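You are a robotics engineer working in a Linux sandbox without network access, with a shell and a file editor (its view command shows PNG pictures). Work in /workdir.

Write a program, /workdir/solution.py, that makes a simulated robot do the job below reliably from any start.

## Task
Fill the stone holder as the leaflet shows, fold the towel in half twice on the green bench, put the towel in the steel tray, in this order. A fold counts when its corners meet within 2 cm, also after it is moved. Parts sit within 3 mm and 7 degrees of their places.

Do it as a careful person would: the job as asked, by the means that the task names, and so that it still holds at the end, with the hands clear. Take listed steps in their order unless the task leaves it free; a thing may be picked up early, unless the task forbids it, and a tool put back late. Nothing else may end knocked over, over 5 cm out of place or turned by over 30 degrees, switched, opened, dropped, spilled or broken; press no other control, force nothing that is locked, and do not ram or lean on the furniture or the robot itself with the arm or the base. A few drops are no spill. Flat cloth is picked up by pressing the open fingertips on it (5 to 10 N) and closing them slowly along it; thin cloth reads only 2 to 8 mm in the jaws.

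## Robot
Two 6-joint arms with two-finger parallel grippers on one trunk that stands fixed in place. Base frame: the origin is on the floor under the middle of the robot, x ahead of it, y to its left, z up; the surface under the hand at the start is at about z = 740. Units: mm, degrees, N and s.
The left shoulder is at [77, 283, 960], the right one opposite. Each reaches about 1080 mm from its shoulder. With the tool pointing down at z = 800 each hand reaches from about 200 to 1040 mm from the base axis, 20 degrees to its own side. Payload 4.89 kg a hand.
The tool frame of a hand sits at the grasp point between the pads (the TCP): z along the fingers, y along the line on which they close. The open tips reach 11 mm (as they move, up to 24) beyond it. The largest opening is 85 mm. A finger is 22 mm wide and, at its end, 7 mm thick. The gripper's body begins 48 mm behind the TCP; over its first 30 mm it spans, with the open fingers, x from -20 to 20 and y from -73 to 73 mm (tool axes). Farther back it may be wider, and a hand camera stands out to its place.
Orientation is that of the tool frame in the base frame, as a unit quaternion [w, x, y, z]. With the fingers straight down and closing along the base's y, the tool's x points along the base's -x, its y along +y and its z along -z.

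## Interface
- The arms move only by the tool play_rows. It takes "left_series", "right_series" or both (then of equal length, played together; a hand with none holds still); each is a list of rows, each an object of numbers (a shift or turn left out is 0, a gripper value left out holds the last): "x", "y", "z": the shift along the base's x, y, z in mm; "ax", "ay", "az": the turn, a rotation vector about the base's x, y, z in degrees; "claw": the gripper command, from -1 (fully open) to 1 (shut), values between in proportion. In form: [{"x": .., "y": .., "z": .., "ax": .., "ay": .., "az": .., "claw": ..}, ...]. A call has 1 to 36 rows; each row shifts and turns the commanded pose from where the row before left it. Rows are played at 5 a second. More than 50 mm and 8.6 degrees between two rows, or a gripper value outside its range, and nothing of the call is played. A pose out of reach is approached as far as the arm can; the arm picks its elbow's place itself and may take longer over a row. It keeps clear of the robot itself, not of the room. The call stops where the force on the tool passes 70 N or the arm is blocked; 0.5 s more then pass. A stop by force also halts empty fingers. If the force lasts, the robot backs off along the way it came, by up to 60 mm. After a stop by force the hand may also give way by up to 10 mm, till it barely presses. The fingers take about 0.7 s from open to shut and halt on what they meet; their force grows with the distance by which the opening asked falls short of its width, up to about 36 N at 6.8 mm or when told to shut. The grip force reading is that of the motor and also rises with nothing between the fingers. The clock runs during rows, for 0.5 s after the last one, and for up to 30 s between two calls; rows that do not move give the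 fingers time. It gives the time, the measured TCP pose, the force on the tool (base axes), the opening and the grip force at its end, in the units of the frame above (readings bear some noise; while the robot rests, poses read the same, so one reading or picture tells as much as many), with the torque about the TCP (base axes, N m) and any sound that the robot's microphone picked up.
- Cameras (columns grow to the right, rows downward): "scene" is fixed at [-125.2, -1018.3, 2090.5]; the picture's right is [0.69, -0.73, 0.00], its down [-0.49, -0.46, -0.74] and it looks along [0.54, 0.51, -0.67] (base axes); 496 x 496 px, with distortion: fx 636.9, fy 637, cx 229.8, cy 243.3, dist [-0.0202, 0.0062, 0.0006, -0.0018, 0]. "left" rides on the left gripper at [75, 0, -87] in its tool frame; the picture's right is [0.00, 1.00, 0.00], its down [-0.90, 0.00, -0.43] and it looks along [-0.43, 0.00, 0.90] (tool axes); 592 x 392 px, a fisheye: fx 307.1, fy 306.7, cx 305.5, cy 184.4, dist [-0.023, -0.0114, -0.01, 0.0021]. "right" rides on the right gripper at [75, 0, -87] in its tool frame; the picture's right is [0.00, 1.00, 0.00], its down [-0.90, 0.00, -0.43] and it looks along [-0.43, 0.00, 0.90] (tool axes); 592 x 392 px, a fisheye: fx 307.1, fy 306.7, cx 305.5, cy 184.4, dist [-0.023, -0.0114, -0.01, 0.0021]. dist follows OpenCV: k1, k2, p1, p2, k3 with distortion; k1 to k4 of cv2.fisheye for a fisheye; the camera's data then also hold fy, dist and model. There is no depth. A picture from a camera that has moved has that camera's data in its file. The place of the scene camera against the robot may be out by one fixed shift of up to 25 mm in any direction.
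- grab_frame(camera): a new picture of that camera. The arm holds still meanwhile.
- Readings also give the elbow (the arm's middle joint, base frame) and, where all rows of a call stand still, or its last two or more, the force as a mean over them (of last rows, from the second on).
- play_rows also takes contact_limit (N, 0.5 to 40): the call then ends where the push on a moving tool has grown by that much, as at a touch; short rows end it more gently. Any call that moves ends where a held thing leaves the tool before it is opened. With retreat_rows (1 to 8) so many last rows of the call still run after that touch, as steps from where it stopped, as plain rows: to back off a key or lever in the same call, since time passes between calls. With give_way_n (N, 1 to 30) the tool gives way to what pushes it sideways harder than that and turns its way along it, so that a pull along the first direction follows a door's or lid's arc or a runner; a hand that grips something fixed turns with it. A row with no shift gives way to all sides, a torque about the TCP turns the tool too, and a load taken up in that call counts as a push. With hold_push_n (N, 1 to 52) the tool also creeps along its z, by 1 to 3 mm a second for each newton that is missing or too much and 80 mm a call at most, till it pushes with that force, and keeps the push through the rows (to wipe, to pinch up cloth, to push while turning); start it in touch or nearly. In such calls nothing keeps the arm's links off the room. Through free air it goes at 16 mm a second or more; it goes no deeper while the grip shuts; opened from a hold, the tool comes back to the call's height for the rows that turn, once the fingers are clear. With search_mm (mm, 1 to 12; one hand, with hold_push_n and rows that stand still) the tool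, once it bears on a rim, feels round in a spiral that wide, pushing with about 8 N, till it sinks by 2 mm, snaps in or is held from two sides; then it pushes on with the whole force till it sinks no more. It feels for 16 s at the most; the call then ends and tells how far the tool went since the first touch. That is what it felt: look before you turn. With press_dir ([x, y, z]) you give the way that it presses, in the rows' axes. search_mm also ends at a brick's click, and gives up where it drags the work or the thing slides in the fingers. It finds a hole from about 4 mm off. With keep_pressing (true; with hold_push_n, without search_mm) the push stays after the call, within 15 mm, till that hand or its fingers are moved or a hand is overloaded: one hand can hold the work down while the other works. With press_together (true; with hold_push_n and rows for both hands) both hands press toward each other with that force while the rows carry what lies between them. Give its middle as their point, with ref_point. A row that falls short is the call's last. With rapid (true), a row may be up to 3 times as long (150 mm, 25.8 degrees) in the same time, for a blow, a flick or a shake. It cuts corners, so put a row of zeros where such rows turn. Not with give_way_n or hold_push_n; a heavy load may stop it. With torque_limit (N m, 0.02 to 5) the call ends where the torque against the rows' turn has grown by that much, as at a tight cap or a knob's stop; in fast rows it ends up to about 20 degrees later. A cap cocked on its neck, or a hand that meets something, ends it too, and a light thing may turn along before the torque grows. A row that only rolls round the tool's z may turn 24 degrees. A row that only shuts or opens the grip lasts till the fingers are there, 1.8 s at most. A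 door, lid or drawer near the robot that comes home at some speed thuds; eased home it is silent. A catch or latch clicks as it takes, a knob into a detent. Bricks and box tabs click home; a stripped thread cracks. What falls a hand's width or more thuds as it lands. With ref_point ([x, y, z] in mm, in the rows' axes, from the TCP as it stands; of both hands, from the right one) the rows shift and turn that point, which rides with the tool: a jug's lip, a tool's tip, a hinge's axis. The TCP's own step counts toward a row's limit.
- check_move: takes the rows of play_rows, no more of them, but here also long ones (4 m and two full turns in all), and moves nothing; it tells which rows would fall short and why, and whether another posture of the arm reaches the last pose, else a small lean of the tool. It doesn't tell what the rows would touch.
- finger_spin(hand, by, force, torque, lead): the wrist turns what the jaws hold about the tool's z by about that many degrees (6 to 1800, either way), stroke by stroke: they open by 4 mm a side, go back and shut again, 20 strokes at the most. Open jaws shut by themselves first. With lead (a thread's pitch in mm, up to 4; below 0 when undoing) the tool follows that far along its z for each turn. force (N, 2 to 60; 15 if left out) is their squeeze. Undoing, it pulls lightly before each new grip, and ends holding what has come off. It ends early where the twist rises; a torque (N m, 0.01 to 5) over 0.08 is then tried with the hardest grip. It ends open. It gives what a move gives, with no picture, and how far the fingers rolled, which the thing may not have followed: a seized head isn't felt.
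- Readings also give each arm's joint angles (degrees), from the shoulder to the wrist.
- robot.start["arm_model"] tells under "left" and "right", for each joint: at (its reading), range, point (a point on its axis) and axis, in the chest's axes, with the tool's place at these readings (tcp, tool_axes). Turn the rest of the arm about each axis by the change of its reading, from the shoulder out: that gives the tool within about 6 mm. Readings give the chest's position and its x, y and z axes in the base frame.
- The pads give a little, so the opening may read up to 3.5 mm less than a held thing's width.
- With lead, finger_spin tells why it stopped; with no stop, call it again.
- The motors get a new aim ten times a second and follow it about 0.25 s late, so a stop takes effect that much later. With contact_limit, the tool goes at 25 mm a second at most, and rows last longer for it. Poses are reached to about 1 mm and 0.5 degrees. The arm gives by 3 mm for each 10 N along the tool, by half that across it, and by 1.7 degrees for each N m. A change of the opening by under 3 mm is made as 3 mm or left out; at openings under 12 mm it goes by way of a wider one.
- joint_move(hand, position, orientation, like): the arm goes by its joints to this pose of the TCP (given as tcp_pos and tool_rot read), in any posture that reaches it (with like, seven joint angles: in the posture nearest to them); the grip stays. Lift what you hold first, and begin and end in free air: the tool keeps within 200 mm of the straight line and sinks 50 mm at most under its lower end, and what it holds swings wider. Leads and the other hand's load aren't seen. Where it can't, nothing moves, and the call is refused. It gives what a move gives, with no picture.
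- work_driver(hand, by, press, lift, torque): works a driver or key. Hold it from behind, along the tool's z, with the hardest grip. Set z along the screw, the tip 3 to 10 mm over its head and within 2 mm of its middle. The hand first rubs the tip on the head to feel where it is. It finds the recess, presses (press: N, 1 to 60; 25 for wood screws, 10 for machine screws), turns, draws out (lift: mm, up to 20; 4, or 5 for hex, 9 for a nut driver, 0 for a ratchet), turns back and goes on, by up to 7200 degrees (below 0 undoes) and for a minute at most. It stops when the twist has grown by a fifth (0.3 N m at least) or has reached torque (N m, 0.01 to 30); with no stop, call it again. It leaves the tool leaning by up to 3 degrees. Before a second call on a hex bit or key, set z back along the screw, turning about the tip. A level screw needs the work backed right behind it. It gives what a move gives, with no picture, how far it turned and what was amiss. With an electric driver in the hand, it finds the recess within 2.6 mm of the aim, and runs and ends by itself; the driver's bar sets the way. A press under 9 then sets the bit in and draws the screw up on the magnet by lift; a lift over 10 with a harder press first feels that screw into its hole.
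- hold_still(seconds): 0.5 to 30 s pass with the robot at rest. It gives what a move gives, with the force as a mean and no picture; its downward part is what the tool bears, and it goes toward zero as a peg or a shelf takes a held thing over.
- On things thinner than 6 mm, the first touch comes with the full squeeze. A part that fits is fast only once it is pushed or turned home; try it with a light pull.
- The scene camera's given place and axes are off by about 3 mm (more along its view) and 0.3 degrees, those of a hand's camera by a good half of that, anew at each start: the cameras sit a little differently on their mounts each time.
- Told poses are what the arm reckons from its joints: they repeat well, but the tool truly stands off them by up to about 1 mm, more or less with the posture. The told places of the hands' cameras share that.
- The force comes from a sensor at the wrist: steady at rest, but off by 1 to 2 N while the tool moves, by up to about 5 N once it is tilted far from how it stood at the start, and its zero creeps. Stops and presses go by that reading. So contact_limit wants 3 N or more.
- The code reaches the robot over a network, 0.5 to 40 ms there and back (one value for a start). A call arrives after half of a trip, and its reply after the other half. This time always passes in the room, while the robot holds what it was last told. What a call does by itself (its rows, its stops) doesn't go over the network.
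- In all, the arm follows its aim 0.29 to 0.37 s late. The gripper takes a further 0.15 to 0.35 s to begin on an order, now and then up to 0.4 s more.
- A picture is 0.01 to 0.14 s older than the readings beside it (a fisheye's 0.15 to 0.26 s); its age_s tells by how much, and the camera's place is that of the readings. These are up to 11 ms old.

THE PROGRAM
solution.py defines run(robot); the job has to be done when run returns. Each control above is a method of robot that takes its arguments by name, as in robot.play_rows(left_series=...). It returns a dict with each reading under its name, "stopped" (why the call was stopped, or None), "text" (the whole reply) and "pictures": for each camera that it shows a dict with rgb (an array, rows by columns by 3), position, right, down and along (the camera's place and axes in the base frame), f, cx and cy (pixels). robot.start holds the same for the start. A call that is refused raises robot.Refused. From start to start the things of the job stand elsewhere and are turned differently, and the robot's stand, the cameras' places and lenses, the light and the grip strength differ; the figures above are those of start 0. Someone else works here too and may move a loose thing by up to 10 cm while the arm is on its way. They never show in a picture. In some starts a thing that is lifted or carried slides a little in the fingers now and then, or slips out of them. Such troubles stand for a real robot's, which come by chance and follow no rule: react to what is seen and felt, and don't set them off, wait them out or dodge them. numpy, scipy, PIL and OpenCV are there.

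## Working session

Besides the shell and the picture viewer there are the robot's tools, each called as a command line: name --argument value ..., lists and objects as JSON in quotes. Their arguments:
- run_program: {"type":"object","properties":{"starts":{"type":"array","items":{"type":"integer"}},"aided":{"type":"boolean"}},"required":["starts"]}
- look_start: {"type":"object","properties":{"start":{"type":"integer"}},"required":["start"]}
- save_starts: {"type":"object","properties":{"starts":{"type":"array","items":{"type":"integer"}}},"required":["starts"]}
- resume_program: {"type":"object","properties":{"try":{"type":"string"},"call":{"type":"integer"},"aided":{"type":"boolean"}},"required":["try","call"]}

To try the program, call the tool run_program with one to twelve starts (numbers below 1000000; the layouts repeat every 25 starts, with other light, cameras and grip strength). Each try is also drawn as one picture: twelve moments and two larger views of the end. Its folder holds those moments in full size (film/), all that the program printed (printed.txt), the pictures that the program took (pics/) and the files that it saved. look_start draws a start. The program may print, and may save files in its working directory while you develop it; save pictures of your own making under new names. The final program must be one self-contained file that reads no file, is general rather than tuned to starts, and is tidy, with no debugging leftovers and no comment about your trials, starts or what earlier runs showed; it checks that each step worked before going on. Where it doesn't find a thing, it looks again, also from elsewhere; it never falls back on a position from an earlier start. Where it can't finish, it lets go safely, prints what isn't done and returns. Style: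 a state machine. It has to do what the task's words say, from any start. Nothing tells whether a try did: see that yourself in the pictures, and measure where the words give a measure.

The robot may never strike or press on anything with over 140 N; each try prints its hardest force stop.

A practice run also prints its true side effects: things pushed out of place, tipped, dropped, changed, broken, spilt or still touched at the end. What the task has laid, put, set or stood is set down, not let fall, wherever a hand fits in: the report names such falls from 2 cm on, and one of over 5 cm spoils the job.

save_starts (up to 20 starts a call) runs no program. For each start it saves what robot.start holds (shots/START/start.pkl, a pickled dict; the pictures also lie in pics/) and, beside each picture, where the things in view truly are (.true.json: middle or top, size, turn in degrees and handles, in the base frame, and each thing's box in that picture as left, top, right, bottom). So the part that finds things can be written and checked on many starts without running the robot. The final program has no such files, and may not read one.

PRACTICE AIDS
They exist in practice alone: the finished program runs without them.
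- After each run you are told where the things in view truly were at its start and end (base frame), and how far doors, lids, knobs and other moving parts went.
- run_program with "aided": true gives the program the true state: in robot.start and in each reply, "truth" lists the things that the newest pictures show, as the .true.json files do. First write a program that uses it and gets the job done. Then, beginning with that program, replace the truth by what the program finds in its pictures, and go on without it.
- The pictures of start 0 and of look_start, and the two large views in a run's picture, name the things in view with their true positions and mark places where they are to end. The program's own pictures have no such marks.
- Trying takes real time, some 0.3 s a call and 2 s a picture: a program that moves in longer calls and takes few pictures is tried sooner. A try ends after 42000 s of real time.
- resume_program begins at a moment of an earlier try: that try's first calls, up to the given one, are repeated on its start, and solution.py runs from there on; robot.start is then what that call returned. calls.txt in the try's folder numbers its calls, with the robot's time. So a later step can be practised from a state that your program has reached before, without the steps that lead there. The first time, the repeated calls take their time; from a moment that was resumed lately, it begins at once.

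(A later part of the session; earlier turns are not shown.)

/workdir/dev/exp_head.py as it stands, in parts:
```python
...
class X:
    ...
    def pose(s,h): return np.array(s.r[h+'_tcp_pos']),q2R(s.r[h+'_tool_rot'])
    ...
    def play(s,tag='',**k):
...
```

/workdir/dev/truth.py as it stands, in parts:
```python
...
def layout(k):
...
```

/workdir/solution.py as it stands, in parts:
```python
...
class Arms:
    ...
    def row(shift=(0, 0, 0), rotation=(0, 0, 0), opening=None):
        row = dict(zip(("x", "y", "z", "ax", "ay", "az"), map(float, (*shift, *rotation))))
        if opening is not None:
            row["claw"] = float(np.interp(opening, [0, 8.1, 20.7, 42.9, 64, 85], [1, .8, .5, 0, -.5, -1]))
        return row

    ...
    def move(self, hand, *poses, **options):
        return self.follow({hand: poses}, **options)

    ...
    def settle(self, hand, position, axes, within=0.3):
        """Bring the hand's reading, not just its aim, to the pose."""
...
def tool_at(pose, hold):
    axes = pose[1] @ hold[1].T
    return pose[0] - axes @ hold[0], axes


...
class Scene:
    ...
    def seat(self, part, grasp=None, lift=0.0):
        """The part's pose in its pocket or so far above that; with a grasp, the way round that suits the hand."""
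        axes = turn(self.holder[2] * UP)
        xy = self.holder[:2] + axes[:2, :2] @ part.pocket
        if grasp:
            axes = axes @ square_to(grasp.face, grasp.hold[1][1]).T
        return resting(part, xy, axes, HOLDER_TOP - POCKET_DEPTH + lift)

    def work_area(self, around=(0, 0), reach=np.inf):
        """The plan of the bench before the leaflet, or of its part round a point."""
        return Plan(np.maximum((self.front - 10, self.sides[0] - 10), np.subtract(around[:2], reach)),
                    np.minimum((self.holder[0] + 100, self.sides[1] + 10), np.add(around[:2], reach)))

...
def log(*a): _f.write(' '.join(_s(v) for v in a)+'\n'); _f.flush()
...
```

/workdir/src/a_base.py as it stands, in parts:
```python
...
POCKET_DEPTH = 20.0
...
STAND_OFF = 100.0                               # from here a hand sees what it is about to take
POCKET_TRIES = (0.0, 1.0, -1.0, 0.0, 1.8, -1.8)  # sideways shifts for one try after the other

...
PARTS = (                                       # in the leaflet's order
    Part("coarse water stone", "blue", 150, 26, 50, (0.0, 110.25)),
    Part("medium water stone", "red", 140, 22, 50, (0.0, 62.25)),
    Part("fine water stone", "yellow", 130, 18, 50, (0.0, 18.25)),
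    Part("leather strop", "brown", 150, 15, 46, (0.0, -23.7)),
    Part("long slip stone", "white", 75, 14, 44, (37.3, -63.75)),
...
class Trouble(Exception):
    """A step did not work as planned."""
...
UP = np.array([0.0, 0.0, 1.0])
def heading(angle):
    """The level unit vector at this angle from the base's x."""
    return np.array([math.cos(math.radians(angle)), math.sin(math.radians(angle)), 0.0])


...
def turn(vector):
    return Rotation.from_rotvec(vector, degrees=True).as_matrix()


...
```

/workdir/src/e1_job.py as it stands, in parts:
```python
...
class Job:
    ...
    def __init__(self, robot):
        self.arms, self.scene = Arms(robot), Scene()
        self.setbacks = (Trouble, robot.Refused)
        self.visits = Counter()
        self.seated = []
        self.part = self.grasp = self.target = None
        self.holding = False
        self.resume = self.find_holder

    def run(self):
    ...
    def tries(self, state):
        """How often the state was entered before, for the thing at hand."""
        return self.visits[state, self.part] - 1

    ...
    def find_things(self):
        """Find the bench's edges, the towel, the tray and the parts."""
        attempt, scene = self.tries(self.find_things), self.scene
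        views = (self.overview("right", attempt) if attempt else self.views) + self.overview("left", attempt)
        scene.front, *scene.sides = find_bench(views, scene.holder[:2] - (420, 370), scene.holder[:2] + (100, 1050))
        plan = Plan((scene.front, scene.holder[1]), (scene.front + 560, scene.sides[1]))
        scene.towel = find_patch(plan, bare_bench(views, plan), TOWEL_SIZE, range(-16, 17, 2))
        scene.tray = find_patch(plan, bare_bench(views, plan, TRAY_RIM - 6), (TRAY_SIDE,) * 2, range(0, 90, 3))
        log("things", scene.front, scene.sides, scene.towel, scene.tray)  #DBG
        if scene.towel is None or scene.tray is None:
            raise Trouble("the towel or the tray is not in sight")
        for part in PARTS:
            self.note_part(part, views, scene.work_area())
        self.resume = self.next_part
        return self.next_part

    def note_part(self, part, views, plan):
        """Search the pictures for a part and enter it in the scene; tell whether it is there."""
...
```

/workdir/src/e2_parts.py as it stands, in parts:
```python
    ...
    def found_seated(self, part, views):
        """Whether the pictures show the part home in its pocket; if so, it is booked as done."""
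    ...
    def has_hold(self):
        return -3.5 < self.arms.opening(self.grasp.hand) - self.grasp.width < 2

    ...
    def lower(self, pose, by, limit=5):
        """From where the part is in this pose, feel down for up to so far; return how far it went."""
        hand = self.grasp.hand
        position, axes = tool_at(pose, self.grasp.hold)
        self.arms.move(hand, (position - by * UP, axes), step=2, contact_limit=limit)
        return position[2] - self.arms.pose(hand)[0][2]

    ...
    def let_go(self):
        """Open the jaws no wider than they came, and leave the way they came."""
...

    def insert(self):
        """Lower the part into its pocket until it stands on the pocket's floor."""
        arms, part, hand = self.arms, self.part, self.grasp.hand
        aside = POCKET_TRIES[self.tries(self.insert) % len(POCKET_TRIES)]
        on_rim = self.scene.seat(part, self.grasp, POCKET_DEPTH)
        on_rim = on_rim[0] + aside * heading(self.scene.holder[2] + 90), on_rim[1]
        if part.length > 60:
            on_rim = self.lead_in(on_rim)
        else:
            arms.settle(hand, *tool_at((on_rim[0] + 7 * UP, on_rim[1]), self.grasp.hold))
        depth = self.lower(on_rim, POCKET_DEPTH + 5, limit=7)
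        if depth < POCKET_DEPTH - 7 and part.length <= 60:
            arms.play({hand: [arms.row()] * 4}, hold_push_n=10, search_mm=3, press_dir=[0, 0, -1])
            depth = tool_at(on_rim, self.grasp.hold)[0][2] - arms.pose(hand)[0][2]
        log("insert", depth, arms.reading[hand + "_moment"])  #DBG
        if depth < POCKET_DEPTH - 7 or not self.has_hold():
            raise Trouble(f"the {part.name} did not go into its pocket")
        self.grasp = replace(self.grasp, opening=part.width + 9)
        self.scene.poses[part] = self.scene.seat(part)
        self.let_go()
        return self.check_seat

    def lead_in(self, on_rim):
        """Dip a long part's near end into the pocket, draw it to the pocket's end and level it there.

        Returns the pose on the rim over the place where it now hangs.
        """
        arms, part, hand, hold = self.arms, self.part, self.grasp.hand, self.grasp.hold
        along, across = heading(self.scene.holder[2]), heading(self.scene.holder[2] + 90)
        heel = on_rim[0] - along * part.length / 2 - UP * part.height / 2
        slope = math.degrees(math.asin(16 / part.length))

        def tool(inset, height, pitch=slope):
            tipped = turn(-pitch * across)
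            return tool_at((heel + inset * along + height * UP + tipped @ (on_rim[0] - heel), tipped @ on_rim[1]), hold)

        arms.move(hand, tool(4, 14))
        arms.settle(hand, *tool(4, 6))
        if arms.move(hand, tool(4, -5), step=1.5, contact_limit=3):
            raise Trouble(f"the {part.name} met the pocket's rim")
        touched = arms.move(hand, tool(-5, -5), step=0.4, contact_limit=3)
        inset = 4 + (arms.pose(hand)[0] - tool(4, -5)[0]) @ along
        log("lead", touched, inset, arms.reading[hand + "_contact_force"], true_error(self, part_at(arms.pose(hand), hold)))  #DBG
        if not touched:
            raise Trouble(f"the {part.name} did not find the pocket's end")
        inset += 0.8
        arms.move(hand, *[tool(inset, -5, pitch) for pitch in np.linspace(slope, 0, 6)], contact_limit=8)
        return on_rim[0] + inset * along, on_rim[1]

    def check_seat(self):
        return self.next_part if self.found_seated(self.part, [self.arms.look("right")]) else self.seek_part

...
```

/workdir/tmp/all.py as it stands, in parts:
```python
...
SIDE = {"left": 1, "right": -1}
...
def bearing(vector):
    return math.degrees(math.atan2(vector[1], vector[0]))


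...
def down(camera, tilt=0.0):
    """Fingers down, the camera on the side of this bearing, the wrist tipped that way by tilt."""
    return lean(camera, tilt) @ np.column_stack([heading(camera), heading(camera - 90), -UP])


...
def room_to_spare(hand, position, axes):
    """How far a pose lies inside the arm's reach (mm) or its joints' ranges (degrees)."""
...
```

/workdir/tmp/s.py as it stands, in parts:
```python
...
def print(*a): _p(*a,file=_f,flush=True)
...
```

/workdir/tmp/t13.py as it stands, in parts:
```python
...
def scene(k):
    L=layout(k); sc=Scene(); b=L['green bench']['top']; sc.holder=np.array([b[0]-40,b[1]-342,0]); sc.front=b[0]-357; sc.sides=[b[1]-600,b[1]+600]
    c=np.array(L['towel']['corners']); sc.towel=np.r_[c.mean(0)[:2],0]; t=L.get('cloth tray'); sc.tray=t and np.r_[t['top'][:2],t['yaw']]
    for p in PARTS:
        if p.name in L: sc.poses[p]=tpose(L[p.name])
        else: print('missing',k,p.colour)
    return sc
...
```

run_program --starts '[160,9]' --aided true

```text
start 160: the program ran to its end; ended at 707 s after 462 calls; force stops 0; side effects: none; picture: runs/033_start160/film.png
truly, at the start (base frame, mm): coarse water stone middle [675.0, -160.0, 765.0], turned 101.0 degrees; medium water stone middle [702.0, -96.0, 765.0], turned 86.0 degrees; fine water stone middle [691.0, -465.0, 765.0], turned 103.0 degrees; leather strop middle [683.0, -358.0, 763.0], turned -99.0 degrees; long slip stone middle [685.0, -271.0, 762.0], turned -9.0 degrees; short slip stone middle [746.0, -269.0, 762.0], turned -167.0 degrees; rubbing stone middle [765.0, 474.0, 767.0], turned 109.0 degrees; polishing bar middle [741.0, 613.0, 770.0], turned 74.0 degrees; honing oil flask middle [746.0, 388.0, 790.0],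 turned 36.0 degrees; towel middle [805.0, 80.0, 742.0], its own corners [[628.0, 236.0, 741.0], [628.0, -76.0, 741.0], [983.0, -75.0, 741.0], [983.0, 236.0, 742.0]], 96% lying open; green bench top [935.0, 80.0, 740.0], turned -90.0 degrees; cloth tray top [945.0, 387.0, 744.0], turned -94.0 degrees
truly, at the end (base frame, mm): 
insert: the long slip stone met the pocket's rim
carry: the rubbing stone slipped or met something
carry: the honing oil flask slipped or met something

start 9: the program ran to its end; ended at 743 s after 514 calls; force stops 0; side effects: none; picture: runs/033_start9/film.png
truly, at the start (base frame, mm): coarse water stone middle [713.0, -118.0, 765.0], turned -87.0 degrees; medium water stone middle [693.0, -272.0, 765.0], turned -89.0 degrees; fine water stone middle [794.0, -236.0, 765.0], turned -2.0 degrees; leather strop middle [675.0, -326.0, 763.0], turned -99.0 degrees; long slip stone middle [802.0, -458.0, 762.0], turned 29.0 degrees; short slip stone middle [656.0, -405.0, 762.0], turned -129.0 degrees; rubbing stone middle [692.0, 378.0, 767.0], turned 66.0 degrees; polishing bar middle [641.0, 458.0, 770.0], turned -93.0 degrees; honing oil flask middle [732.0, 297.0, 790.0], turned 45.0 degrees; towel middle [789.0, 68.0, 742.0], its own corners [[590.0, 193.0, 741.0], [637.0, -111.0, 742.0], [989.0, -57.0, 741.0], [940.0, 250.0, 742.0]], 96% lying open; green bench top [935.0, 80.0, 740.0], turned -90.0 degrees; cloth tray top [921.0, 396.0, 744.0], turned -108.0 degrees
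truly, at the end (base frame, mm): coarse water stone middle [896.0, -151.0, 773.0], turned -90.0 degrees; medium water stone middle [896.0, -200.0, 773.0], turned -91.0 degrees; fine water stone middle [896.0, -244.0, 773.0], turned -90.0 degrees; leather strop middle [895.0, -286.0, 771.0], turned -90.0 degrees; long slip stone middle [933.0, -325.0, 770.0], turned 90.0 degrees; short slip stone middle [846.0, -325.0, 770.0], turned -90.0 degrees; rubbing stone middle [837.0, -369.0, 775.0], turned 89.0 degrees; polishing bar middle [892.0, -369.0, 778.0], turned -91.0 degrees; honing oil flask middle [950.0, -371.0, 798.0], turned 11.0 degrees; towel middle [789.0, 68.0, 742.0], its own corners [[590.0, 193.0, 741.0], [638.0, -111.0, 741.0], [989.0, -57.0, 741.0], [940.0, 250.0, 742.0]], 96% lying open; green bench top [935.0, 80.0, 740.0], turned -90.0 degrees; cloth tray top [921.0, 396.0, 744.0], turned -108.0 degrees; stone holder leaflet middle [1113.0, -262.0, 873.0], turned -92.0 degrees
insert: the medium water stone met the pocket's rim
insert: the medium water stone met the pocket's rim
carry: the fine water stone slipped or met something
carry: the fine water stone slipped or met something
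insert: the leather strop met the pocket's rim
insert: the leather strop met the pocket's rim
```

```bash
cd /workdir; grep -E "^(SETBACK|lead|insert|hold|grip |seat|measured|things|neigh)" runs/033_start9/log.txt | cut -c1-150 | head -75
```

```text
holder 0.65 [894 -264 0]
measured [894.71 -261.26 -0.37 768.29 2.25 -0.51 -0.87 -0.16 -0.04 0.1 0.24] [0.96 0.95 0.9 0.97 0.83]
measured [893.6 -261.17 -0.31 768.01 1.48 -0.37 1.81 -0.12 -0.12 0.02 0.15] [0.92 0.92 0.85]
things 577.71 [-518.26 679.74] [789.71 64.74 10] [921.71 396.74 72]
neighbour brown 0.59
neighbour yellow 0.91
neighbour red 0.94
grip 25.9 [1.69 0 0.22]
hold 0.85 -0.33 [TRUE-est [0.66 -0.65 0.35] tilt 1]
lead stopped in row 20 (right hand): the force on the tool changed by as much as was asked; the commanded pose now lies on the row's line, as far alon
insert 20.45 [0.06 0.03 0.01]
seat blue 0.97 1.75 [-0.35 1.67 -0.4]
neighbour brown 0.91
neighbour green 0.96
grip 22.1 [-0.21 0 0.09]
hold 0.93 -0.31 [TRUE-est [0.28 -0.09 0.93] tilt 1]
SETBACK the medium water stone met the pocket's rim
hold 0.81 0.3 [TRUE-est [0.17 -0.78 0.32] tilt 6]
hold 0.93 -0.54 [TRUE-est [-0.01 -0.27 0.3] tilt 0]
neighbour yellow 0.93
grip 22.1 [-0.17 0 0.97]
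hold 0.92 5.43 [TRUE-est [-0.2 -0.15 -5.94] tilt 0]
SETBACK the medium water stone met the pocket's rim
hold 0.92 1 [TRUE-est [-0.74 -0.53 -0.86] tilt 6]
hold 0.84 -0.1 [TRUE-est [-0.47 -0.27 -0.33] tilt 1]
neighbour yellow 0.94
grip 22.1 [0.15 0 0.33]
hold 0.85 -0.21 [TRUE-est [-0.59 0.01 0.49] tilt 0]
lead stopped in row 15 (right hand): the force on the tool changed by as much as was asked; the commanded pose now lies on the row's line, as far alon
insert 20.49 [0.07 -0.1 0]
seat red 0.84 0.64 [0.04 0.44 0.02]
grip 18 [0.14 -0 -0.03]
SETBACK the fine water stone slipped or met something
seat yellow 0 3.59 [0.87 -0.43 -3.45]
grip 18 [0.63 -0 1.03]
SETBACK the fine water stone slipped or met something
seat yellow 0 2.46 [-1.85 0.54 0.51]
grip 18 [-0.32 -0 -0.18]
hold 0.86 1.92 [TRUE-est [-1.27 -1.01 -0.15] tilt 1]
neighbour white 0.76
grip 18 [0.14 0 0.52]
hold 0.86 -1.58 [TRUE-est [0.13 -0.35 0.43] tilt 0]
lead stopped in row 14 (right hand): the force on the tool changed by as much as was asked; the commanded pose now lies on the row's line, as far alon
insert 20.54 [0.06 -0.09 -0.02]
seat yellow 0.9 0.9 [-0.03 0.88 -0.16]
neighbour green 0.98
grip 15.1 [-0.36 0 -0.1]
hold 0.93 -2.8 [TRUE-est [0.75 -0.04 -0.17] tilt 1]
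SETBACK the leather strop met the pocket's rim
hold 0.85 0.13 [TRUE-est [0.17 -0.28 0.46] tilt 6]
hold 0.7 -0.29 [TRUE-est [0.39 -0.17 -3.27] tilt 0]
grip 15.1 [0.47 0 0.07]
hold 0.88 1.2 [TRUE-est [-0.82 -0.44 0.44] tilt 1]
SETBACK the leather strop met the pocket's rim
hold 0.9 0.52 [TRUE-est [-0.75 -0.04 0.68] tilt 6]
hold 0.9 0.6 [TRUE-est [0.15 -0.19 0.39] tilt 0]
grip 14.8 [0.12 0 0.58]
hold 0.9 -4.19 [TRUE-est [-0.56 -0.38 1.5] tilt 1]
lead stopped in row 14 (right hand): the force on the tool changed by as much as was asked; the commanded pose now lies on the row's line, as far alon
insert 20.89 [0 -0.13 -0.02]
seat brown 0.78 0.81 [-0.23 0.77 0.02]
grip 13.9 [-0.67 0 0.2]
hold 0.67 -1.24 [TRUE-est [0.97 0.06 -0.73] tilt 0]
lead stopped in row 14 (right hand): the force on the tool changed by as much as was asked; the commanded pose now lies on the row's line, as far alon
insert 19.54 [0.04 -0.01 0]
seat white 0.92 1.44 [0.43 1.36 0.17]
grip 16.1 [-0.22 0 -0.3]
hold 0.95 -0.05 [TRUE-est [0.51 0.31 -0.23] tilt 1]
insert 19.53 [0.05 -0.08 0]
seat green 0.85 1.31 [0.25 1.28 0.11]
neighbour pink 0.9
grip 24 [-0.08 0 -0.64]
hold 0.58 -1.19 [TRUE-est [0.72 0.15 -0.12] tilt 0]
grip 24 [0.47 0 0.27]
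hold 0.7 -0.46 [TRUE-est [0.19 -0.45 0.63] tilt 1]
```

View /workdir/runs/033_start160/film.png

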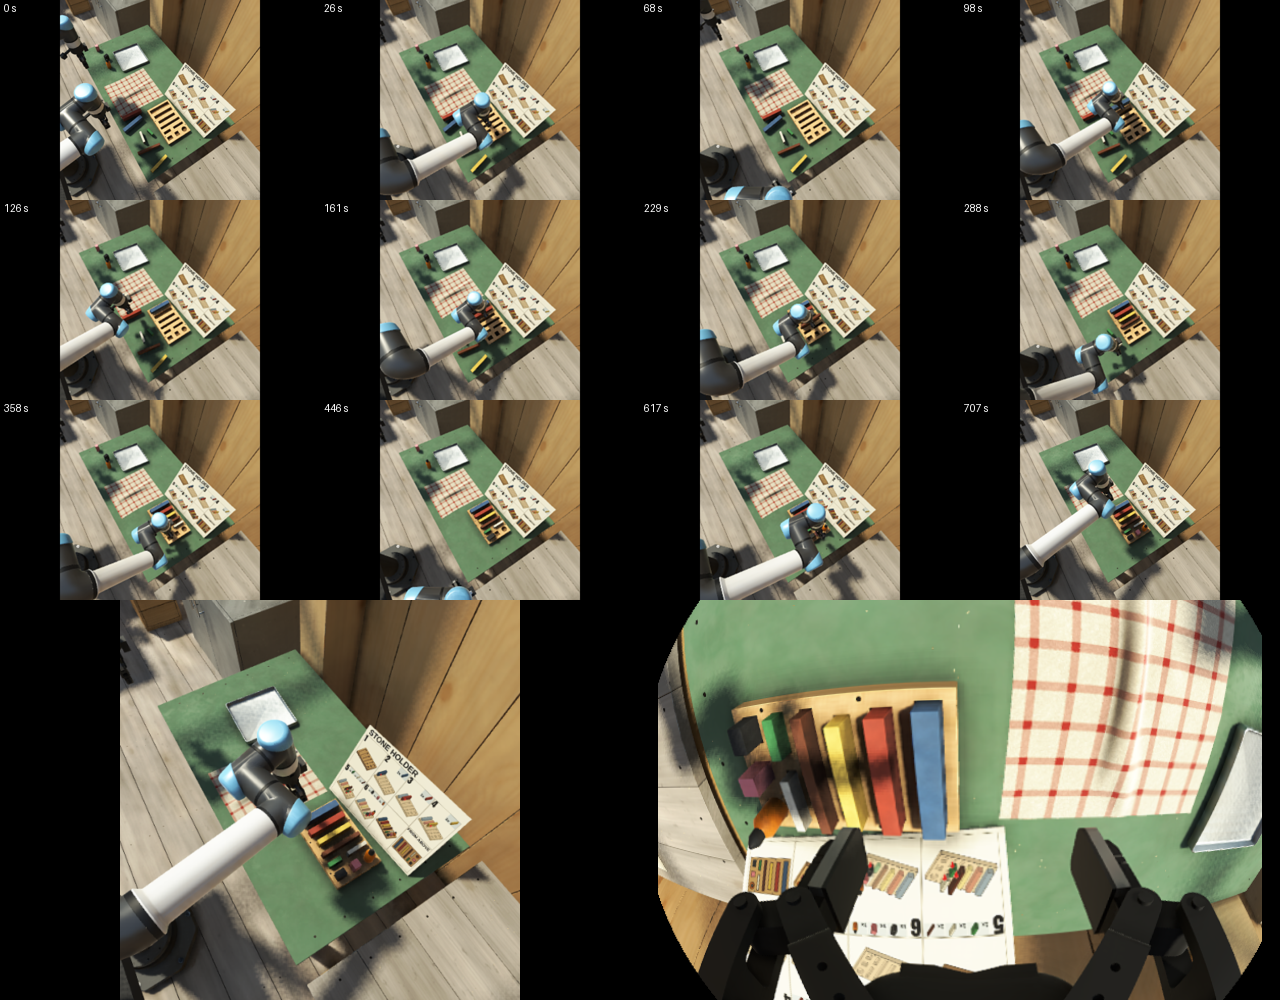

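```bash
cd /workdir; sed -i 's/log("lead", touched, inset/log("lead", bool(touched), inset/' src/e2_parts.py; for r in 9 160; do grep -B3 -E "^SETBACK" runs/033_start$r/log.txt | grep -v "^--" | sed 's/stopped in row/ROW/; s/the force on the tool changed.*asked/F/' | cut -c1-150; done; grep -h "^lead" runs/033*/log.txt | sed 's/stopped.*\. //' | rev | cut -c1-75 | rev
```

```text
play right:[[888.5 -199 830.8] 22.1 [-1.4 -0.1 -2.1]] 1    148.1
play right:[[888.4 -199.1 830.9] 22.1 [-1.4 -1 -2.3]] 1    149.9
play right:[[889.5 -199.4 822.2] 22.1 [0 -1.3 -1.7]] 8 contact_limit:3 ROW 8 (right hand): F; the   152.3
SETBACK the medium water stone met the pocket's rim
play right:[[888.2 -197.2 837.2] 22.1 [-0.1 -1 -2]] 1    191.6
play right:[[887.2 -197.7 838.4] 22.1 [-0.8 -0.3 -1.8]] 1    193.5
play right:[[888 -198.3 830.4] 22.1 [-0.3 -0.9 -2]] 8 contact_limit:3 ROW 8 (right hand): F; the   195.7
SETBACK the medium water stone met the pocket's rim
grip 18 [0.14 -0 -0.03]
STATE carry yellow
play right:[[783.7 -239.1 838.3] 0 [-0.2 0.7 1]] 16  ROW 5 (right hand): the held thing left the tool; the commanded pose is now the  266.2
SETBACK the fine water stone slipped or met something
grip 18 [0.63 -0 1.03]
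STATE carry yellow
play right:[[779.7 -239 842] 0 [-0.4 0 0.7]] 16  ROW 5 (right hand): the held thing left the tool; the commanded pose is now the  294.5
SETBACK the fine water stone slipped or met something
play right:[[887.9 -285.7 831.4] 14.8 [-0.5 -0.2 0.3]] 1    394.3
play right:[[888.5 -284.9 831.1] 14.8 [-0.1 -0.2 0.2]] 1    396.2
play right:[[888.1 -284.7 822.9] 14.8 [0.2 -1.3 0.3]] 8 contact_limit:3 ROW 8 (right hand): F; the   398.4
SETBACK the leather strop met the pocket's rim
play right:[[887.6 -283.2 840.1] 15.1 [0.3 -0.1 0.6]] 1    428.1
play right:[[889 -284 832.3] 15.1 [-0.1 -0.5 0.9]] 1    430
play right:[[888.1 -283 824.4] 15.1 [-0.2 -0.5 2.1]] 8 contact_limit:3 ROW 8 (right hand): F; the   433.2
SETBACK the leather strop met the pocket's rim
play right:[[918.6 -326.5 830.4] 13.9 [-0.7 -0.5 -0.2]] 1    279.2
play right:[[918.7 -326.5 830.2] 13.9 [-0.4 -0.5 -0.5]] 1    281.2
play right:[[918.3 -326.9 822.9] 13.9 [-0.5 -0.1 1]] 8 contact_limit:3 ROW 8 (right hand): F; the   283.4
SETBACK the long slip stone met the pocket's rim
grip 24.1 [-0.79 0 0.62]
STATE carry black
play right:[[831.1 -369.6 831.7] 0 [-0.9 -0.6 0.6]] 20  ROW 20 (right hand): the held thing left the tool; the commanded pose is now th  428
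SETBACK the rubbing stone slipped or met something
grip 33.6 [-1.72 0 -0.29]
STATE carry orange
play right:[[782.5 -246.9 854.1] 18.8 [-0.4 -0.1 -0.2]] 25  ROW 10 (right hand): the held thing left the tool; the commanded pose is now th  564.5
SETBACK the honing oil flask slipped or met somethingbash: rev: command not found
bash: rev: command not found
```

```bash
cd /workdir; awk '/STATE plan_grasp yellow/{f=1} /STATE insert yellow/{f=0} f' runs/033_start9/log.txt | grep -vE "^(VIEW|search|STATE (next|recover))" | sed 's/stopped in row/ROW/; s/the force on the tool changed.*asked/F/' | cut -c1-140 | head -48; grep -h "^lead" runs/033*/log.txt | python3 -c "
import sys
for l in sys.stdin: print(l[-70:].rstrip())"
```

```text
STATE plan_grasp yellow
plan right 34 [0 0 1] [[732.71 -246.26 765] [0 0 1]]
STATE approach yellow
play right:[[792.1 -239 897] 34.4 [-1.1 0.3 0.7]] 14    255.4
confirm 0.99 [-0.05 0.11 -0.03] [-0.11 -0.15 -0.17] [TRUE-est [1.12 -1.68 0.34] tilt 0]
STATE grip yellow
play right:[[792 -238.7 846.7] 34.4 [-0.6 0.3 0.7]] 2    257.9
play right:[[791.8 -238.5 797.3] 34.4 [-0.8 0.2 1.2]] 2 contact_limit:6   260.5
confirm 0.88 [0.07 0.06 0.28] [-0.34 -0.21 -0.02] [TRUE-est [1.05 -1.74 0.06] tilt 0]
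play right:[[792 -238.6 797.3] 18 [-0.4 -0.1 1.1]] 3    263.8
grip 18 [0.14 -0 -0.03]
STATE carry yellow
play right:[[783.7 -239.1 838.3] 0 [-0.2 0.7 1]] 16  ROW 5 (right hand): the held thing left the tool; the commanded pose is now the  266.2
SETBACK the fine water stone slipped or met something
play right:[[783.7 -239.3 838.4] 34 [-0.3 0.7 1.2]] 3    268.2
play right:[[783.3 -239 938.8] 34 [-0.7 0.3 1]] 4    269.6
STATE seek_part yellow
play right:[[714 -325.3 989.6] 85.2 [0 1.3 0.4]] 12    272.6
play right:[[713.9 -145.5 989.8] 85.2 [-0.1 -0.1 0.3]] 6    275.5
play right:[[813.2 -235.2 989.8] 85.2 [-0.3 1.3 0.7]] 3    277.8
seat yellow 0 3.59 [0.87 -0.43 -3.45]
noted yellow [[791.02 -234.15 764.38] [0 0 1] -91.23]
STATE plan_grasp yellow
plan right 34 [0 0 1] [[732.71 -246.26 765] [0 0 1]]
STATE approach yellow
play right:[[789.6 -238.9 897.7] 34 [-1 0.8 1.2]] 13    283.6
confirm 0.94 [-0.21 0.57 0.09] [-0.07 -0.16 0.09] [TRUE-est [0.19 -1.41 0.53] tilt 0]
STATE grip yellow
play right:[[789.6 -237.5 848] 34 [-0.2 0.8 1]] 2    286.1
play right:[[790 -238 798.2] 34 [-0.5 0.4 0.5]] 2 contact_limit:6   288.7
confirm 0.85 [-0.08 -0.17 0.45] [-0.3 -0.13 0.14] [TRUE-est [0.27 -1.24 0.08] tilt 0]
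play right:[[790 -238.1 798.4] 18 [0 0.3 1.1]] 3    292
grip 18 [0.63 -0 1.03]
STATE carry yellow
play right:[[779.7 -239 842] 0 [-0.4 0 0.7]] 16  ROW 5 (right hand): the held thing left the tool; the commanded pose is now the  294.5
SETBACK the fine water stone slipped or met something
play right:[[779.5 -239 841.7] 34 [-0.6 0.2 0.5]] 3    296.3
play right:[[778.9 -239.1 941.7] 34 [-0.5 0.5 0.5]] 4    297.8
STATE seek_part yellow
play right:[[675.9 -285.6 1013.6] 85.2 [0.2 -0.4 0.7]] 12    300.8
play right:[[676.1 -105.3 1013.9] 85.2 [0.1 0.8 0.6]] 6    303.7
play right:[[776.1 -194.9 1013.6] 85.2 [0.2 0.3 0.9]] 3    305.9
seat yellow 0 2.46 [-1.85 0.54 0.51]
noted yellow [[788 -234.58 764.69] [-0 0.01 1] -91.53]
STATE plan_grasp yellow
plan right 34 [0 0 1] [[732.71 -246.26 765] [0 0 1]]
STATE approach yellow
play right:[[787.5 -239.8 896.6] 34.4 [-0.5 0.2 0.8]] 13    311.8
e tool got -0.14 [-0.1 0.2 -3.2] [TRUE-est [4.14 -0.06 10.86] tilt 0]
s the tool got 0.09 [0.4 -0.2 -2.5] [TRUE-est [3.07 0.2 11.7] tilt 0]
the tool got -0.6 [0.4 -0.5 -1.9] [TRUE-est [6.03 -0.6 11.46] tilt 0]
he tool got -0.05 [0.1 -0.9 0.2] [TRUE-est [2.77 -0.36 11.06] tilt 0]
as the tool got 0.62 [0.6 -0.9 0] [TRUE-est [6.5 -1.09 11.77] tilt 1]
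s the tool got -0.95 [0.6 0 -2.8] [TRUE-est [6.6 -0.75 11.05] tilt 1]
as the tool got -0.1 [0.3 0 -2.4] [TRUE-est [3.17 0.32 33.51] tilt 0]
e tool got -0.06 [0.8 -0.7 -1.4] [TRUE-est [3.67 -0.23 11.78] tilt 0]
g as the tool got 0.92 [1.3 0 0.8] [TRUE-est [1.4 1.01 11.45] tilt 1]
 the tool got -0.32 [0.8 -0.7 1.4] [TRUE-est [6.4 0.23 10.32] tilt 0]
```

```bash
cd /workdir; python3 - <<'EOF'
s=open('src/e2_parts.py').read()
a=s.index("    def insert(self):"); b=s.index("    def check_seat")
s=s[:a]+'''    def insert(self):
        """Lower the part into its pocket until it stands on the pocket's floor."""
        arms, part, hand = self.arms, self.part, self.grasp.hand
        position, axes = self.scene.seat(part, self.grasp, POCKET_DEPTH)
        on_rim = position + self.drift * heading(self.scene.holder[2] + 90), axes
        if part.length > 60:
            on_rim = self.lead_in(on_rim)
        else:
            arms.settle(hand, *tool_at((on_rim[0] + 7 * UP, axes), self.grasp.hold))
        depth = self.lower(on_rim, POCKET_DEPTH + 5, limit=7)
        if depth < POCKET_DEPTH - 7 and part.length <= 60:
            arms.play({hand: [arms.row()] * 4}, hold_push_n=10, search_mm=3, press_dir=[0, 0, -1])
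            depth = tool_at(on_rim, self.grasp.hold)[0][2] - arms.pose(hand)[0][2]
            log("searched", arms.reading["text"][-200:])  #DBG
        log("insert", depth, arms.reading[hand + "_moment"])  #DBG
        if depth < POCKET_DEPTH - 7 or not self.has_hold():
            raise Trouble(f"the {part.name} did not go into its pocket")
        self.grasp = replace(self.grasp, opening=part.width + 9)
        self.scene.poses[part] = self.scene.seat(part)
        self.let_go()
        return self.check_seat

    def lead_in(self, on_rim):
        """Dip a long part's near end into the pocket, draw it to the pocket's end and level it there.

        Returns the pose on the rim over the place where it now hangs.
        """
        arms, part, hand, hold = self.arms, self.part, self.grasp.hand, self.grasp.hold
        frame = turn(self.scene.holder[2] * UP)
        heel = on_rim[0] - frame @ [part.length / 2, 0, part.height / 2]
        slope = math.degrees(math.asin(16 / part.length))

        def tool(*heel_at, pitch=slope):
            tipped = turn(-pitch * frame[:, 1])
            return tool_at((heel + frame @ heel_at + tipped @ (on_rim[0] - heel), tipped @ on_rim[1]), hold)

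        arms.move(hand, tool(4, 0, 14))
        for aside in np.roll(POCKET_TRIES, -self.tries(self.insert)):
            arms.move(hand, tool(4, aside, 6))
            arms.settle(hand, *tool(4, aside, 6))
            if not arms.move(hand, tool(4, aside, -6), step=1.5, contact_limit=3):
                break
        else:
            raise Trouble(f"the {part.name} met the pocket's rim")
        if not arms.move(hand, tool(-5, aside, -6), step=0.4, contact_limit=3):
            raise Trouble(f"the {part.name} did not find the pocket's end")
        inset = 0.8 + (arms.pose(hand)[0] - tool(0, aside, -6)[0]) @ frame[:, 0]
        self.drift += 0.6 * aside
        log("lead", inset, aside, self.drift)  #DBG
        arms.move(hand, *[tool(inset, aside, -6, pitch=pitch) for pitch in np.linspace(slope, 0, 6)], contact_limit=8)
        return on_rim[0] + frame @ [inset, aside, 0], on_rim[1]

'''+s[b:]
open('src/e2_parts.py','w').write(s)
s=open('src/e1_job.py').read().replace("""        self.holding = False
        self.resume""","""        self.holding = False
        self.drift = 0.0                        # how far to the left the pockets have proved to lie
        self.resume""")
s=s.replace("""        for part in PARTS:
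            self.note_part(part, views, scene.work_area())
""","""        for part in PARTS:
            if not self.found_seated(part, views):
                self.note_part(part, views, scene.work_area())
""")
open('src/e1_job.py','w').write(s)
s=open('src/a_base.py').read().replace("POCKET_TRIES = (0.0, 1.0, -1.0, 0.0, 1.8, -1.8)  # sideways shifts for one try after the other","POCKET_TRIES = (0.0, -1.0, 1.0, -2.0, 2.0)      # sideways shifts for one try after the other"); open('src/a_base.py','w').write(s)
EOF
cat dev/exp_head.py; awk '/^def pinch|^def fit/{f=1} f' runs/028_start6/solution.py | head -5 >/dev/null; cat dev/exp_r.py
```

```text
import numpy as np, time, math
from scipy.spatial.transform import Rotation as Rot

_f=open('log.txt','w')
_p=print
def print(*a): _p(*a,file=_f,flush=True)
def q2R(q): return Rot.from_quat([q[1],q[2],q[3],q[0]]).as_matrix()
DOWN=np.array([[-1.,0,0],[0,1,0],[0,0,-1]])
def rot(v): return Rot.from_rotvec(v,degrees=True).as_matrix()
def tool(yaw=0,tilt=0):
    return rot([0,0,yaw])@rot([0,-tilt,0])@DOWN
def claw(w): return float(np.interp(w,[0,8.1,20.7,42.9,64,85],[1,.8,.5,0,-.5,-1]))
def tip(w): return float(np.interp(w,[0,17,30,43,64,85],[24.3,24.2,23.3,21.8,17.8,11]))
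class X:
    def __init__(s,robot):
        s.robot=robot; s.r=robot.start; s.cmd={h:s.pose(h) for h in('left','right')}
    def pose(s,h): return np.array(s.r[h+'_tcp_pos']),q2R(s.r[h+'_tool_rot'])
    def say(s,h,tag=''):
        r=s.r; p,R=s.pose(h)
        print(tag,h[0],p,Rot.from_matrix(R@DOWN.T).as_rotvec(degrees=True).round(1),'w',r[h+'_width'],'g',r[h+'_grip_force'],'F',r[h+'_contact_force'],(r['stopped'] or '')[:70],'t',r['time'])
    def play(s,tag='',**k):
        s.r=s.robot.play_rows(**k)
        for h in('left','right'):
            if h+'_series' in k:
                if tag: s.say(h,tag)
                p,R=s.cmd[h]
                for r in k[h+'_series']:
                    p=p+[r.get(a,0) for a in 'xyz']; R=rot([r.get(a,0) for a in('ax','ay','az')])@R
                off=np.linalg.norm(p-s.pose(h)[0])
                if off>8 and not s.r['stopped'] and 'hold_push_n' not in k: print('SHORT',h,off.round(),p.round(),s.r['text'][:250])
                s.cmd[h]=s.pose(h) if s.r['stopped'] or 'hold_push_n' in k or off>8 else (p,R)
        return s.r
    def path(s,ways,step=45,turn=8,tag='go',w=None,**k):
        rows={h:[] for h in ways}; cur={h:s.cmd[h] for h in ways}
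        for i in range(len(next(iter(ways.values())))):
            D={}
            for h in ways:
                p,R=ways[h][i]; p=np.array(p,float); assert p[2]>750 or p[0]<630,p; D[h]=(p-cur[h][0],Rot.from_matrix(R@cur[h][1].T).as_rotvec(degrees=True)); cur[h]=(p,R)
            n=max(max(1,math.ceil(np.linalg.norm(d)/step),math.ceil(np.linalg.norm(v)/turn)) for d,v in D.values())
            for h,(d,v) in D.items():
                r=dict(zip(('x','y','z','ax','ay','az'),map(float,np.r_[d,v]/n)))
                if w is not None: r['claw']=claw(w)
                rows[h]+=[dict(r) for _ in range(n)]
        N=len(next(iter(rows.values())))
        for a in range(0,N,36):
            s.play(tag if a+36>=N else '',**{h+'_series':rows[h][a:a+36] for h in rows},**k)
            if s.r['stopped']: print('STOP',s.r['stopped'][:150]); break
        return s.r
    def go(s,h,p,R=None,**k): return s.path({h:[(p,s.cmd[h][1] if R is None else R)]},**k)
    def pic(s,c,wait=0.6):
        time.sleep(wait); return s.robot.grab_frame(camera=c)
    def towel(s,tag='',c='scene'):
        r=s.pic(c)
        for t in r.get('truth',[]):
            if t['name']=='towel':
                print('TOWEL',tag,{k:(np.array(v).astype(int).tolist() if isinstance(v,list) else v) for k,v in t.items() if k not in('name','box','corners')}); return t
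def reach(h,p,R):
    s=1 if h=='left' else -1
    W=np.asarray(p,float)-242*R[:,2]-[60,420*s,960]
    rho=np.hypot(W[0],W[1]); phi=math.atan2(W[1],W[0])+s*math.asin(min(1,134/rho))
    u=np.array([math.cos(phi),math.sin(phi),0]); v=np.array([-u[1],u[0],0])
    a=np.cross(R[:,2],v); a/=np.linalg.norm(a); w=W-100*a
    return 817-np.hypot(w@u,w[2])
def low(R,w):
    return R[:,2]*tip(w)-np.sign(R[2,0])*R[:,0]*11*(abs(R[2,0])>.05)
KEYS=[605.3]+[672.3, 624.1, 514.5, 622.4, 625.7, 618.6, 559.6]
def variant(robot): return int(np.argmin(np.abs(np.array(KEYS)-robot.start['left_tcp_pos'][0])))
def joints(h,p,R):
    s=1 if h=='left' else -1; z=R[:,2]
    W=np.asarray(p,float)-242*z-[60,420*s,960]
    phi=math.atan2(W[1],W[0])+s*math.asin(min(1,134/np.hypot(W[0],W[1])))
    u=np.array([math.cos(phi),math.sin(phi),0]); v=np.array([-u[1],u[0],0])
    a=np.cross(z,v); a/=np.linalg.norm(a); w=W-100*a; r=w@u
    q4=math.acos(np.clip((r*r+w[2]**2-425**2-392**2)/(2*425*392),-1,1))
    q2=math.atan2(r,w[2])-math.atan2(392*math.sin(q4),425+392*math.cos(q4))
    return np.degrees([-s*phi,q2,q4,q2+q4+math.pi/2-math.atan2(a@u,a[2]),math.pi/2+s*math.asin(z@v),math.atan2(-s*z@np.cross(-a,R[:,0]),-a@R[:,0])])
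def thing(r,name): return next((t for t in r['truth'] if t['name']==name),None)
S={'left':1,'right':-1}; UP=np.array([0,0,1.])
def dv(a): return np.array([math.cos(math.radians(a)),math.sin(math.radians(a)),0])
def az(v): return math.degrees(math.atan2(v[1],v[0]))
def lean(a,t): return rot(t*np.cross(UP,dv(a)))
def cam(a): return tool(a-180)
def pinch(x,spec,w,force=6,last=0):
    P={h:np.array(c,float)-low(R,w) for h,(c,R) in spec.items()}
    x.path({h:[(P[h]+[0,0,60],spec[h][1])] for h in spec},w=w,tag='')
    x.path({h:[(P[h]+[0,0,7],spec[h][1])] for h in spec},step=25,tag='')
    x.play('press',**{h+'_series':[{}]*6 for h in spec},hold_push_n=force,press_dir=[0,0,-1])
    ws=list(np.linspace(w,13,round((w-13)/7)+1))+[last]
    x.play('close',**{h+'_series':[dict(claw=claw(v)) for v in ws[1:]]+[{}]*2 for h in spec},hold_push_n=force,press_dir=[0,0,-1])
def fit(h,tipp,R):
    b=az(np.array([60,420*S[h],0])-tipp)
    for t in range(0,50,2):
        Q=lean(b,t)@R; p=tipp-Q[:,2]*24
        if reach(h,p,Q)>=20: break
    return p,Q
def fold1(x,C,f,cy,w=36,side=20,slope=1.2,tilt=20,hi=18,rel=10,step=20,wopen=30,out=22,rise=30,spread=4):
    M={'left':(C[0]+C[3])/2,'right':(C[1]+C[2])/2}
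    u=M['left']-M['right']; u[2]=0; u/=np.linalg.norm(u); a=az(u)-90
    spec={h:(M[h]-S[h]*side*u,cam(a+90*S[h])) for h in S}
    x.path({h:[fit(h,spec[h][0]+[0,0,130],spec[h][1])] for h in S},tag='',w=w)
    pinch(x,spec,w); L=183-w/2; top=L+18
    m=(M['left']+M['right'])/2; half=np.linalg.norm(spec['left'][0]-spec['right'][0])/2+spread/2
    def way(h,c,z,k,t):
        b=a*(1-k)
        return fit(h,np.array([c[0],c[1],741+z])+S[h]*half*dv(b+90),lean(b+180,t)@cam(b+90*S[h]))
    d=dv(180); end=np.array([f+70,cy,0]); c0=end-d*slope*(top-rel); m1=m+(c0-m)*.3
    x.path({h:[way(h,m,L*.6,0,0),way(h,m1,top+10,.5,hi*.5),way(h,c0,top+10,1,hi)] for h in S},step=25,turn=6,tag='hang')
    x.path({h:[way(h,c0+(end-c0)*k,top+(rel-top)*k,1,hi+(tilt-hi)*k) for k in(0,.33,.67,1)] for h in S},step=step,tag='laid')
    x.play('',**{h+'_series':[dict(claw=claw(wopen))]+[{}]*3 for h in S})
    x.path({h:[way(h,end+d*out,rel+rise,1,tilt),way(h,end+d*out,130,1,tilt*.5)] for h in S},step=25,tag='')
    return x.towel('end1','right')
def face(h,t,splay):
    return rot([0,-t,0])@rot([-S[h]*splay,0,0])@cam(90*S[h])
def tips(h,x,y,z,t,splay=0):
    R=face(h,t,splay); p=np.array([x,y,740+z],float)-24*R[:,2]
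    if reach(h,p,R)<15: print('REACH',h,p.round(),round(reach(h,p,R)))
    return p,R
def shove(x,c,e,a0,turn,w=70,force=5,rate=5,tag='end2'):
    c=np.r_[c[:2],746.]; h='left'; R=cam(a0); shift=np.array(e[:2])-c[:2]
    P=c-low(R,w); x.go(h,P+[0,0,110],R,tag=''); x.go(h,P+[0,0,60],R,w=w,tag=''); x.go(h,P+[0,0,12],R,step=25,tag='')
    x.play('press',left_series=[{}]*6,hold_push_n=force,press_dir=[0,0,-1])
    n=min(36,int(max(abs(turn)/rate,np.hypot(*shift)/10)))
    x.play('twist',left_series=[dict(az=turn*1.09/n,x=shift[0]/n,y=shift[1]/n)]*n,hold_push_n=force,press_dir=[0,0,-1])
    x.go(h,x.cmd[h][0]+[0,0,130],tag=''); return x.towel(tag,'left')
def fold2(x,C,f,cy,t=45,t1=-12,side=22,sp=20,pull=100,top=128,mid=80,zend=16,wo=20,step=20,short=3,out=25,lat=0):
    N=(C[0]+C[3])/2; F=(C[1]+C[2])/2; N[2]=F[2]=0; psi=az(F-N); u=dv(psi); v=dv(psi-90)
    Y={'left':side,'right':177-side}; dep={h:(f-7-(N+v*Y[h])[0])/u[0] for h in S}; D=np.mean(list(dep.values())); print('depth',dep,psi)
    def one(h,s,z,t,l,flat):
        R=rot([0,0,psi])@face(h,t,sp); d=u if flat else u*math.sin(math.radians(t))-UP*math.cos(math.radians(t))
        p=N+u*s+v*(Y[h]+l)+UP*(740+z)+d*(dep[h]-D)-24*R[:,2]
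        if reach(h,p,R)<15: print('REACH',h,p.round(),round(reach(h,p,R)))
        return p,R
    def P(pts,l=0,flat=False,**k): return x.path({h:[one(h,a,b,c,l,flat) for a,b,c in pts] for h in S},**k)
    x.path({'right':[([560,N[1]-215,930],cam(270))],'left':[([640,N[1]+60,930],cam(130))]},tag='')
    P([(D-65,90,t*.7),(D-55,7,t)],w=44,tag='',flat=True)
    P([(D,7,t)],step=20,tag='in',flat=True)
    x.play('grip',**{h+'_series':[dict(claw=claw(w),x=.01) for w in(34,24,14,0)]+[{}]*3 for h in S})
    P([(D-15,22,t),(D-pull+5,35,t)],step=20,tag='pull'); T=x.towel('pull2','left')
    Q=np.array(T['own_corners'],float); e=(Q[1]+Q[2])/2-N; xf=e@u-159; L=159-D
    P([(xf-L*.55,mid,t*.6),(xf,top,t*.15),(xf+L*.5,mid+10,t1*.6)],l=e@v,step=step,tag='fwd'); T=x.towel('f2','left'); x.pic('right',0)
    Q=np.array(T['own_corners'],float); e=(Q[1]+Q[2])/2-N; l=e@v+lat; xt=e@u-D-short
    P([(xt-20,zend+25,t1),(xt,zend,t1)],l=l,step=step,tag='end')
    P([(xt,zend+2,t1)],l=l,w=wo,tag=''); x.play('',**{h+'_series':[{}]*2 for h in S})
    P([(xt+out,zend+20,t1*.5),(xt+out,60,0),(xt-20,120,10)],l=l,step=15,tag='')
    return x.towel('end2','left')
def drag(x,t,T,b,w=40,force=7,p=14,q=14,high=50,step=15,stop=86,last=0,tl=15,ax=90):
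    Q=np.array(t['corners'],float); F=np.array(t['own_corners']).mean(0)
    C=Q[np.argmax(np.linalg.norm(Q-F,axis=1))]; a=az(C-F); c=C+p*dv(a+132)+q*dv(a-138); c[2]=745
    R=cam(a+ax); h="left"
    x.go(h,c+[0,0,130],R,tag='',w=w); pinch(x,{h:(c,R)},w,force,last)
    e=T+dv(b)*stop
    def way(p,z,t): return fit(h,np.array([p[0],p[1],741+z]),lean(b+180,t)@cam(b+ax))
    x.path({h:[way(c+dv(a)*20,high*.75,0),way(c+dv(a)*70,high,0),way(T,high,tl*.5),way(e-dv(b)*40,high*.8,tl),way(e,18,tl)]},step=step,tag=''); x.towel('down3','left')
    x.play('',left_series=[dict(claw=claw(26))]+[{}]*3)
    x.path({h:[way(e,70,tl)]},step=20,tag='')
    x.go(h,T+[-20,0,170],tool(0,25),tag=''); return x.towel('end3','left')
```

```bash
cd /workdir; awk '/^def run/{f=1} f' runs/028_start6/solution.py; ls runs | tail -22 | tr '\n' ' '
```

```text
def run(robot):
    x=X(robot); t=x.towel('start'); C=np.array(t['own_corners']); f,cy=640,130; tray=thing(robot.start,'cloth tray')
    v=[dict(),dict(high=58,w=30,inset=17),dict(ax=180,inset=20,w=30),dict(high=70)][variant(robot)%4]
    print(v); t=fold1(x,C,f,cy); C=np.array(t['own_corners'],float)
    x.go('right',[560,-150,950],cam(250),tag='')
    c=np.mean(t['corners'],0); t=shove(x,c,[f+159-28,cy-30],180,90,tag='end1'); C=np.array(t['own_corners'],float)
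    t=fold2(x,C,f,cy); x.go('right',[560,-200,950],cam(200),tag='')
    T=np.array(tray['top']); b=tray['yaw']+135; c=np.mean(t['corners'],0); F=np.mean(t['own_corners'],0)
    t=shove(x,c,T-dv(b)*295,245,(b-az(c-F)+90)%360-450,rate=6)
    drag(x,t,T,b,**v)
026_start56 026_start6 026_start81 027_start6 028_start31 028_start56 028_start6 028_start81 029_start6 030_start31 031_start0 031_start13 032_start105 032_start132 032_start160 032_start190 032_start217 032_start248 032_start27 032_start53 033_start160 033_start9 
```

```bash
cd /workdir; export OMP_NUM_THREADS=1; cat > tmp/t16.py <<'EOF'
exec(open('/workdir/dev/lib.py').read())
for k in range(25):
    L=layout(k); b=L['green bench']['top']; f=b[0]-355; cy=b[1]; C=np.array(L['towel']['own_corners'],float); c=C.mean(0); M={'left':(C[0]+C[3])/2,'right':(C[1]+C[2])/2}; u=M['left']-M['right']; a=bearing(u)-90; o=[]
    for h in SIDE:
        p=M[h]-SIDE[h]*20*heading(a+90)
        for t in range(0,50,2):
            R=down(a+90*SIDE[h],t)
            if room_to_spare(h,p-22*R[:,2],R)>12: break
        o.append(t)
    t=L.get('cloth tray'); print(k,int(f),int(cy),'towel',(c[:2]-[f,cy]).astype(int),round(a),o,'tray',t and (np.array(t['top'][:2])-[f,cy]).astype(int),t and int((t['yaw']+45)%90),end=' ;' if k%2==0 else '\n')
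EOF
python3 tmp/t16.py
```

```text
0 630 80 towel [225   0] 0 [0, 0] tray [342 316] 45 ;1 580 80 towel [225   0] 0 [0, 0] tray [322 368] 57
2 580 30 towel [225   0] 0 [0, 0] tray [289 311] 54 ;3 580 30 towel [225   0] 0 [0, 0] tray [333 351] 66
4 580 -20 towel [225   0] 0 [0, 0] tray [331 339] 58 ;5 630 130 towel [225   0] 0 [0, 0] tray [286 322] 53
6 630 130 towel [225   0] 0 [0, 0] tray [304 344] 67 ;7 580 80 towel [253  29] 2 [0, 0] tray [233 366] 18
8 580 -20 towel [225   0] 0 [0, 0] tray [296 345] 32 ;9 580 80 towel [209 -11] 9 [0, 0] tray [341 316] 27
10 580 80 towel [225   0] 0 [0, 0] tray [365 307] 41 ;11 580 -20 towel [222  13] 0 [0, 0] tray [335 382] 33
12 580 80 towel [225   0] 0 [0, 0] tray [301 367] 58 ;13 580 -20 towel [205  31] -3 [0, 0] tray [347 357] 51
14 580 130 towel [225   0] 0 [0, 0] tray [334 325] 37 ;15 580 -20 towel [207  22] -6 [0, 0] tray [346 374] 25
16 630 30 towel [200  29] 0 [0, 0] tray [277 366] 51 ;17 630 30 towel [225   0] 0 [0, 0] tray [289 309] 35
18 580 -20 towel [212  26] 2 [0, 0] tray [346 334] 22 ;19 580 -20 towel [225   0] 0 [0, 0] tray [349 326] 72
20 580 30 towel [216  23] 1 [0, 0] tray [316 351] 46 ;21 580 80 towel [264  22] 0 [0, 0] tray [326 382] 62
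22 580 -20 towel [225   0] 0 [0, 0] tray [263 307] 40 ;23 580 180 towel [239  23] 0 [0, 0] tray [306 371] 33
24 630 30 towel [225   0] 0 [0, 0] tray [303 361] 76 ;
```

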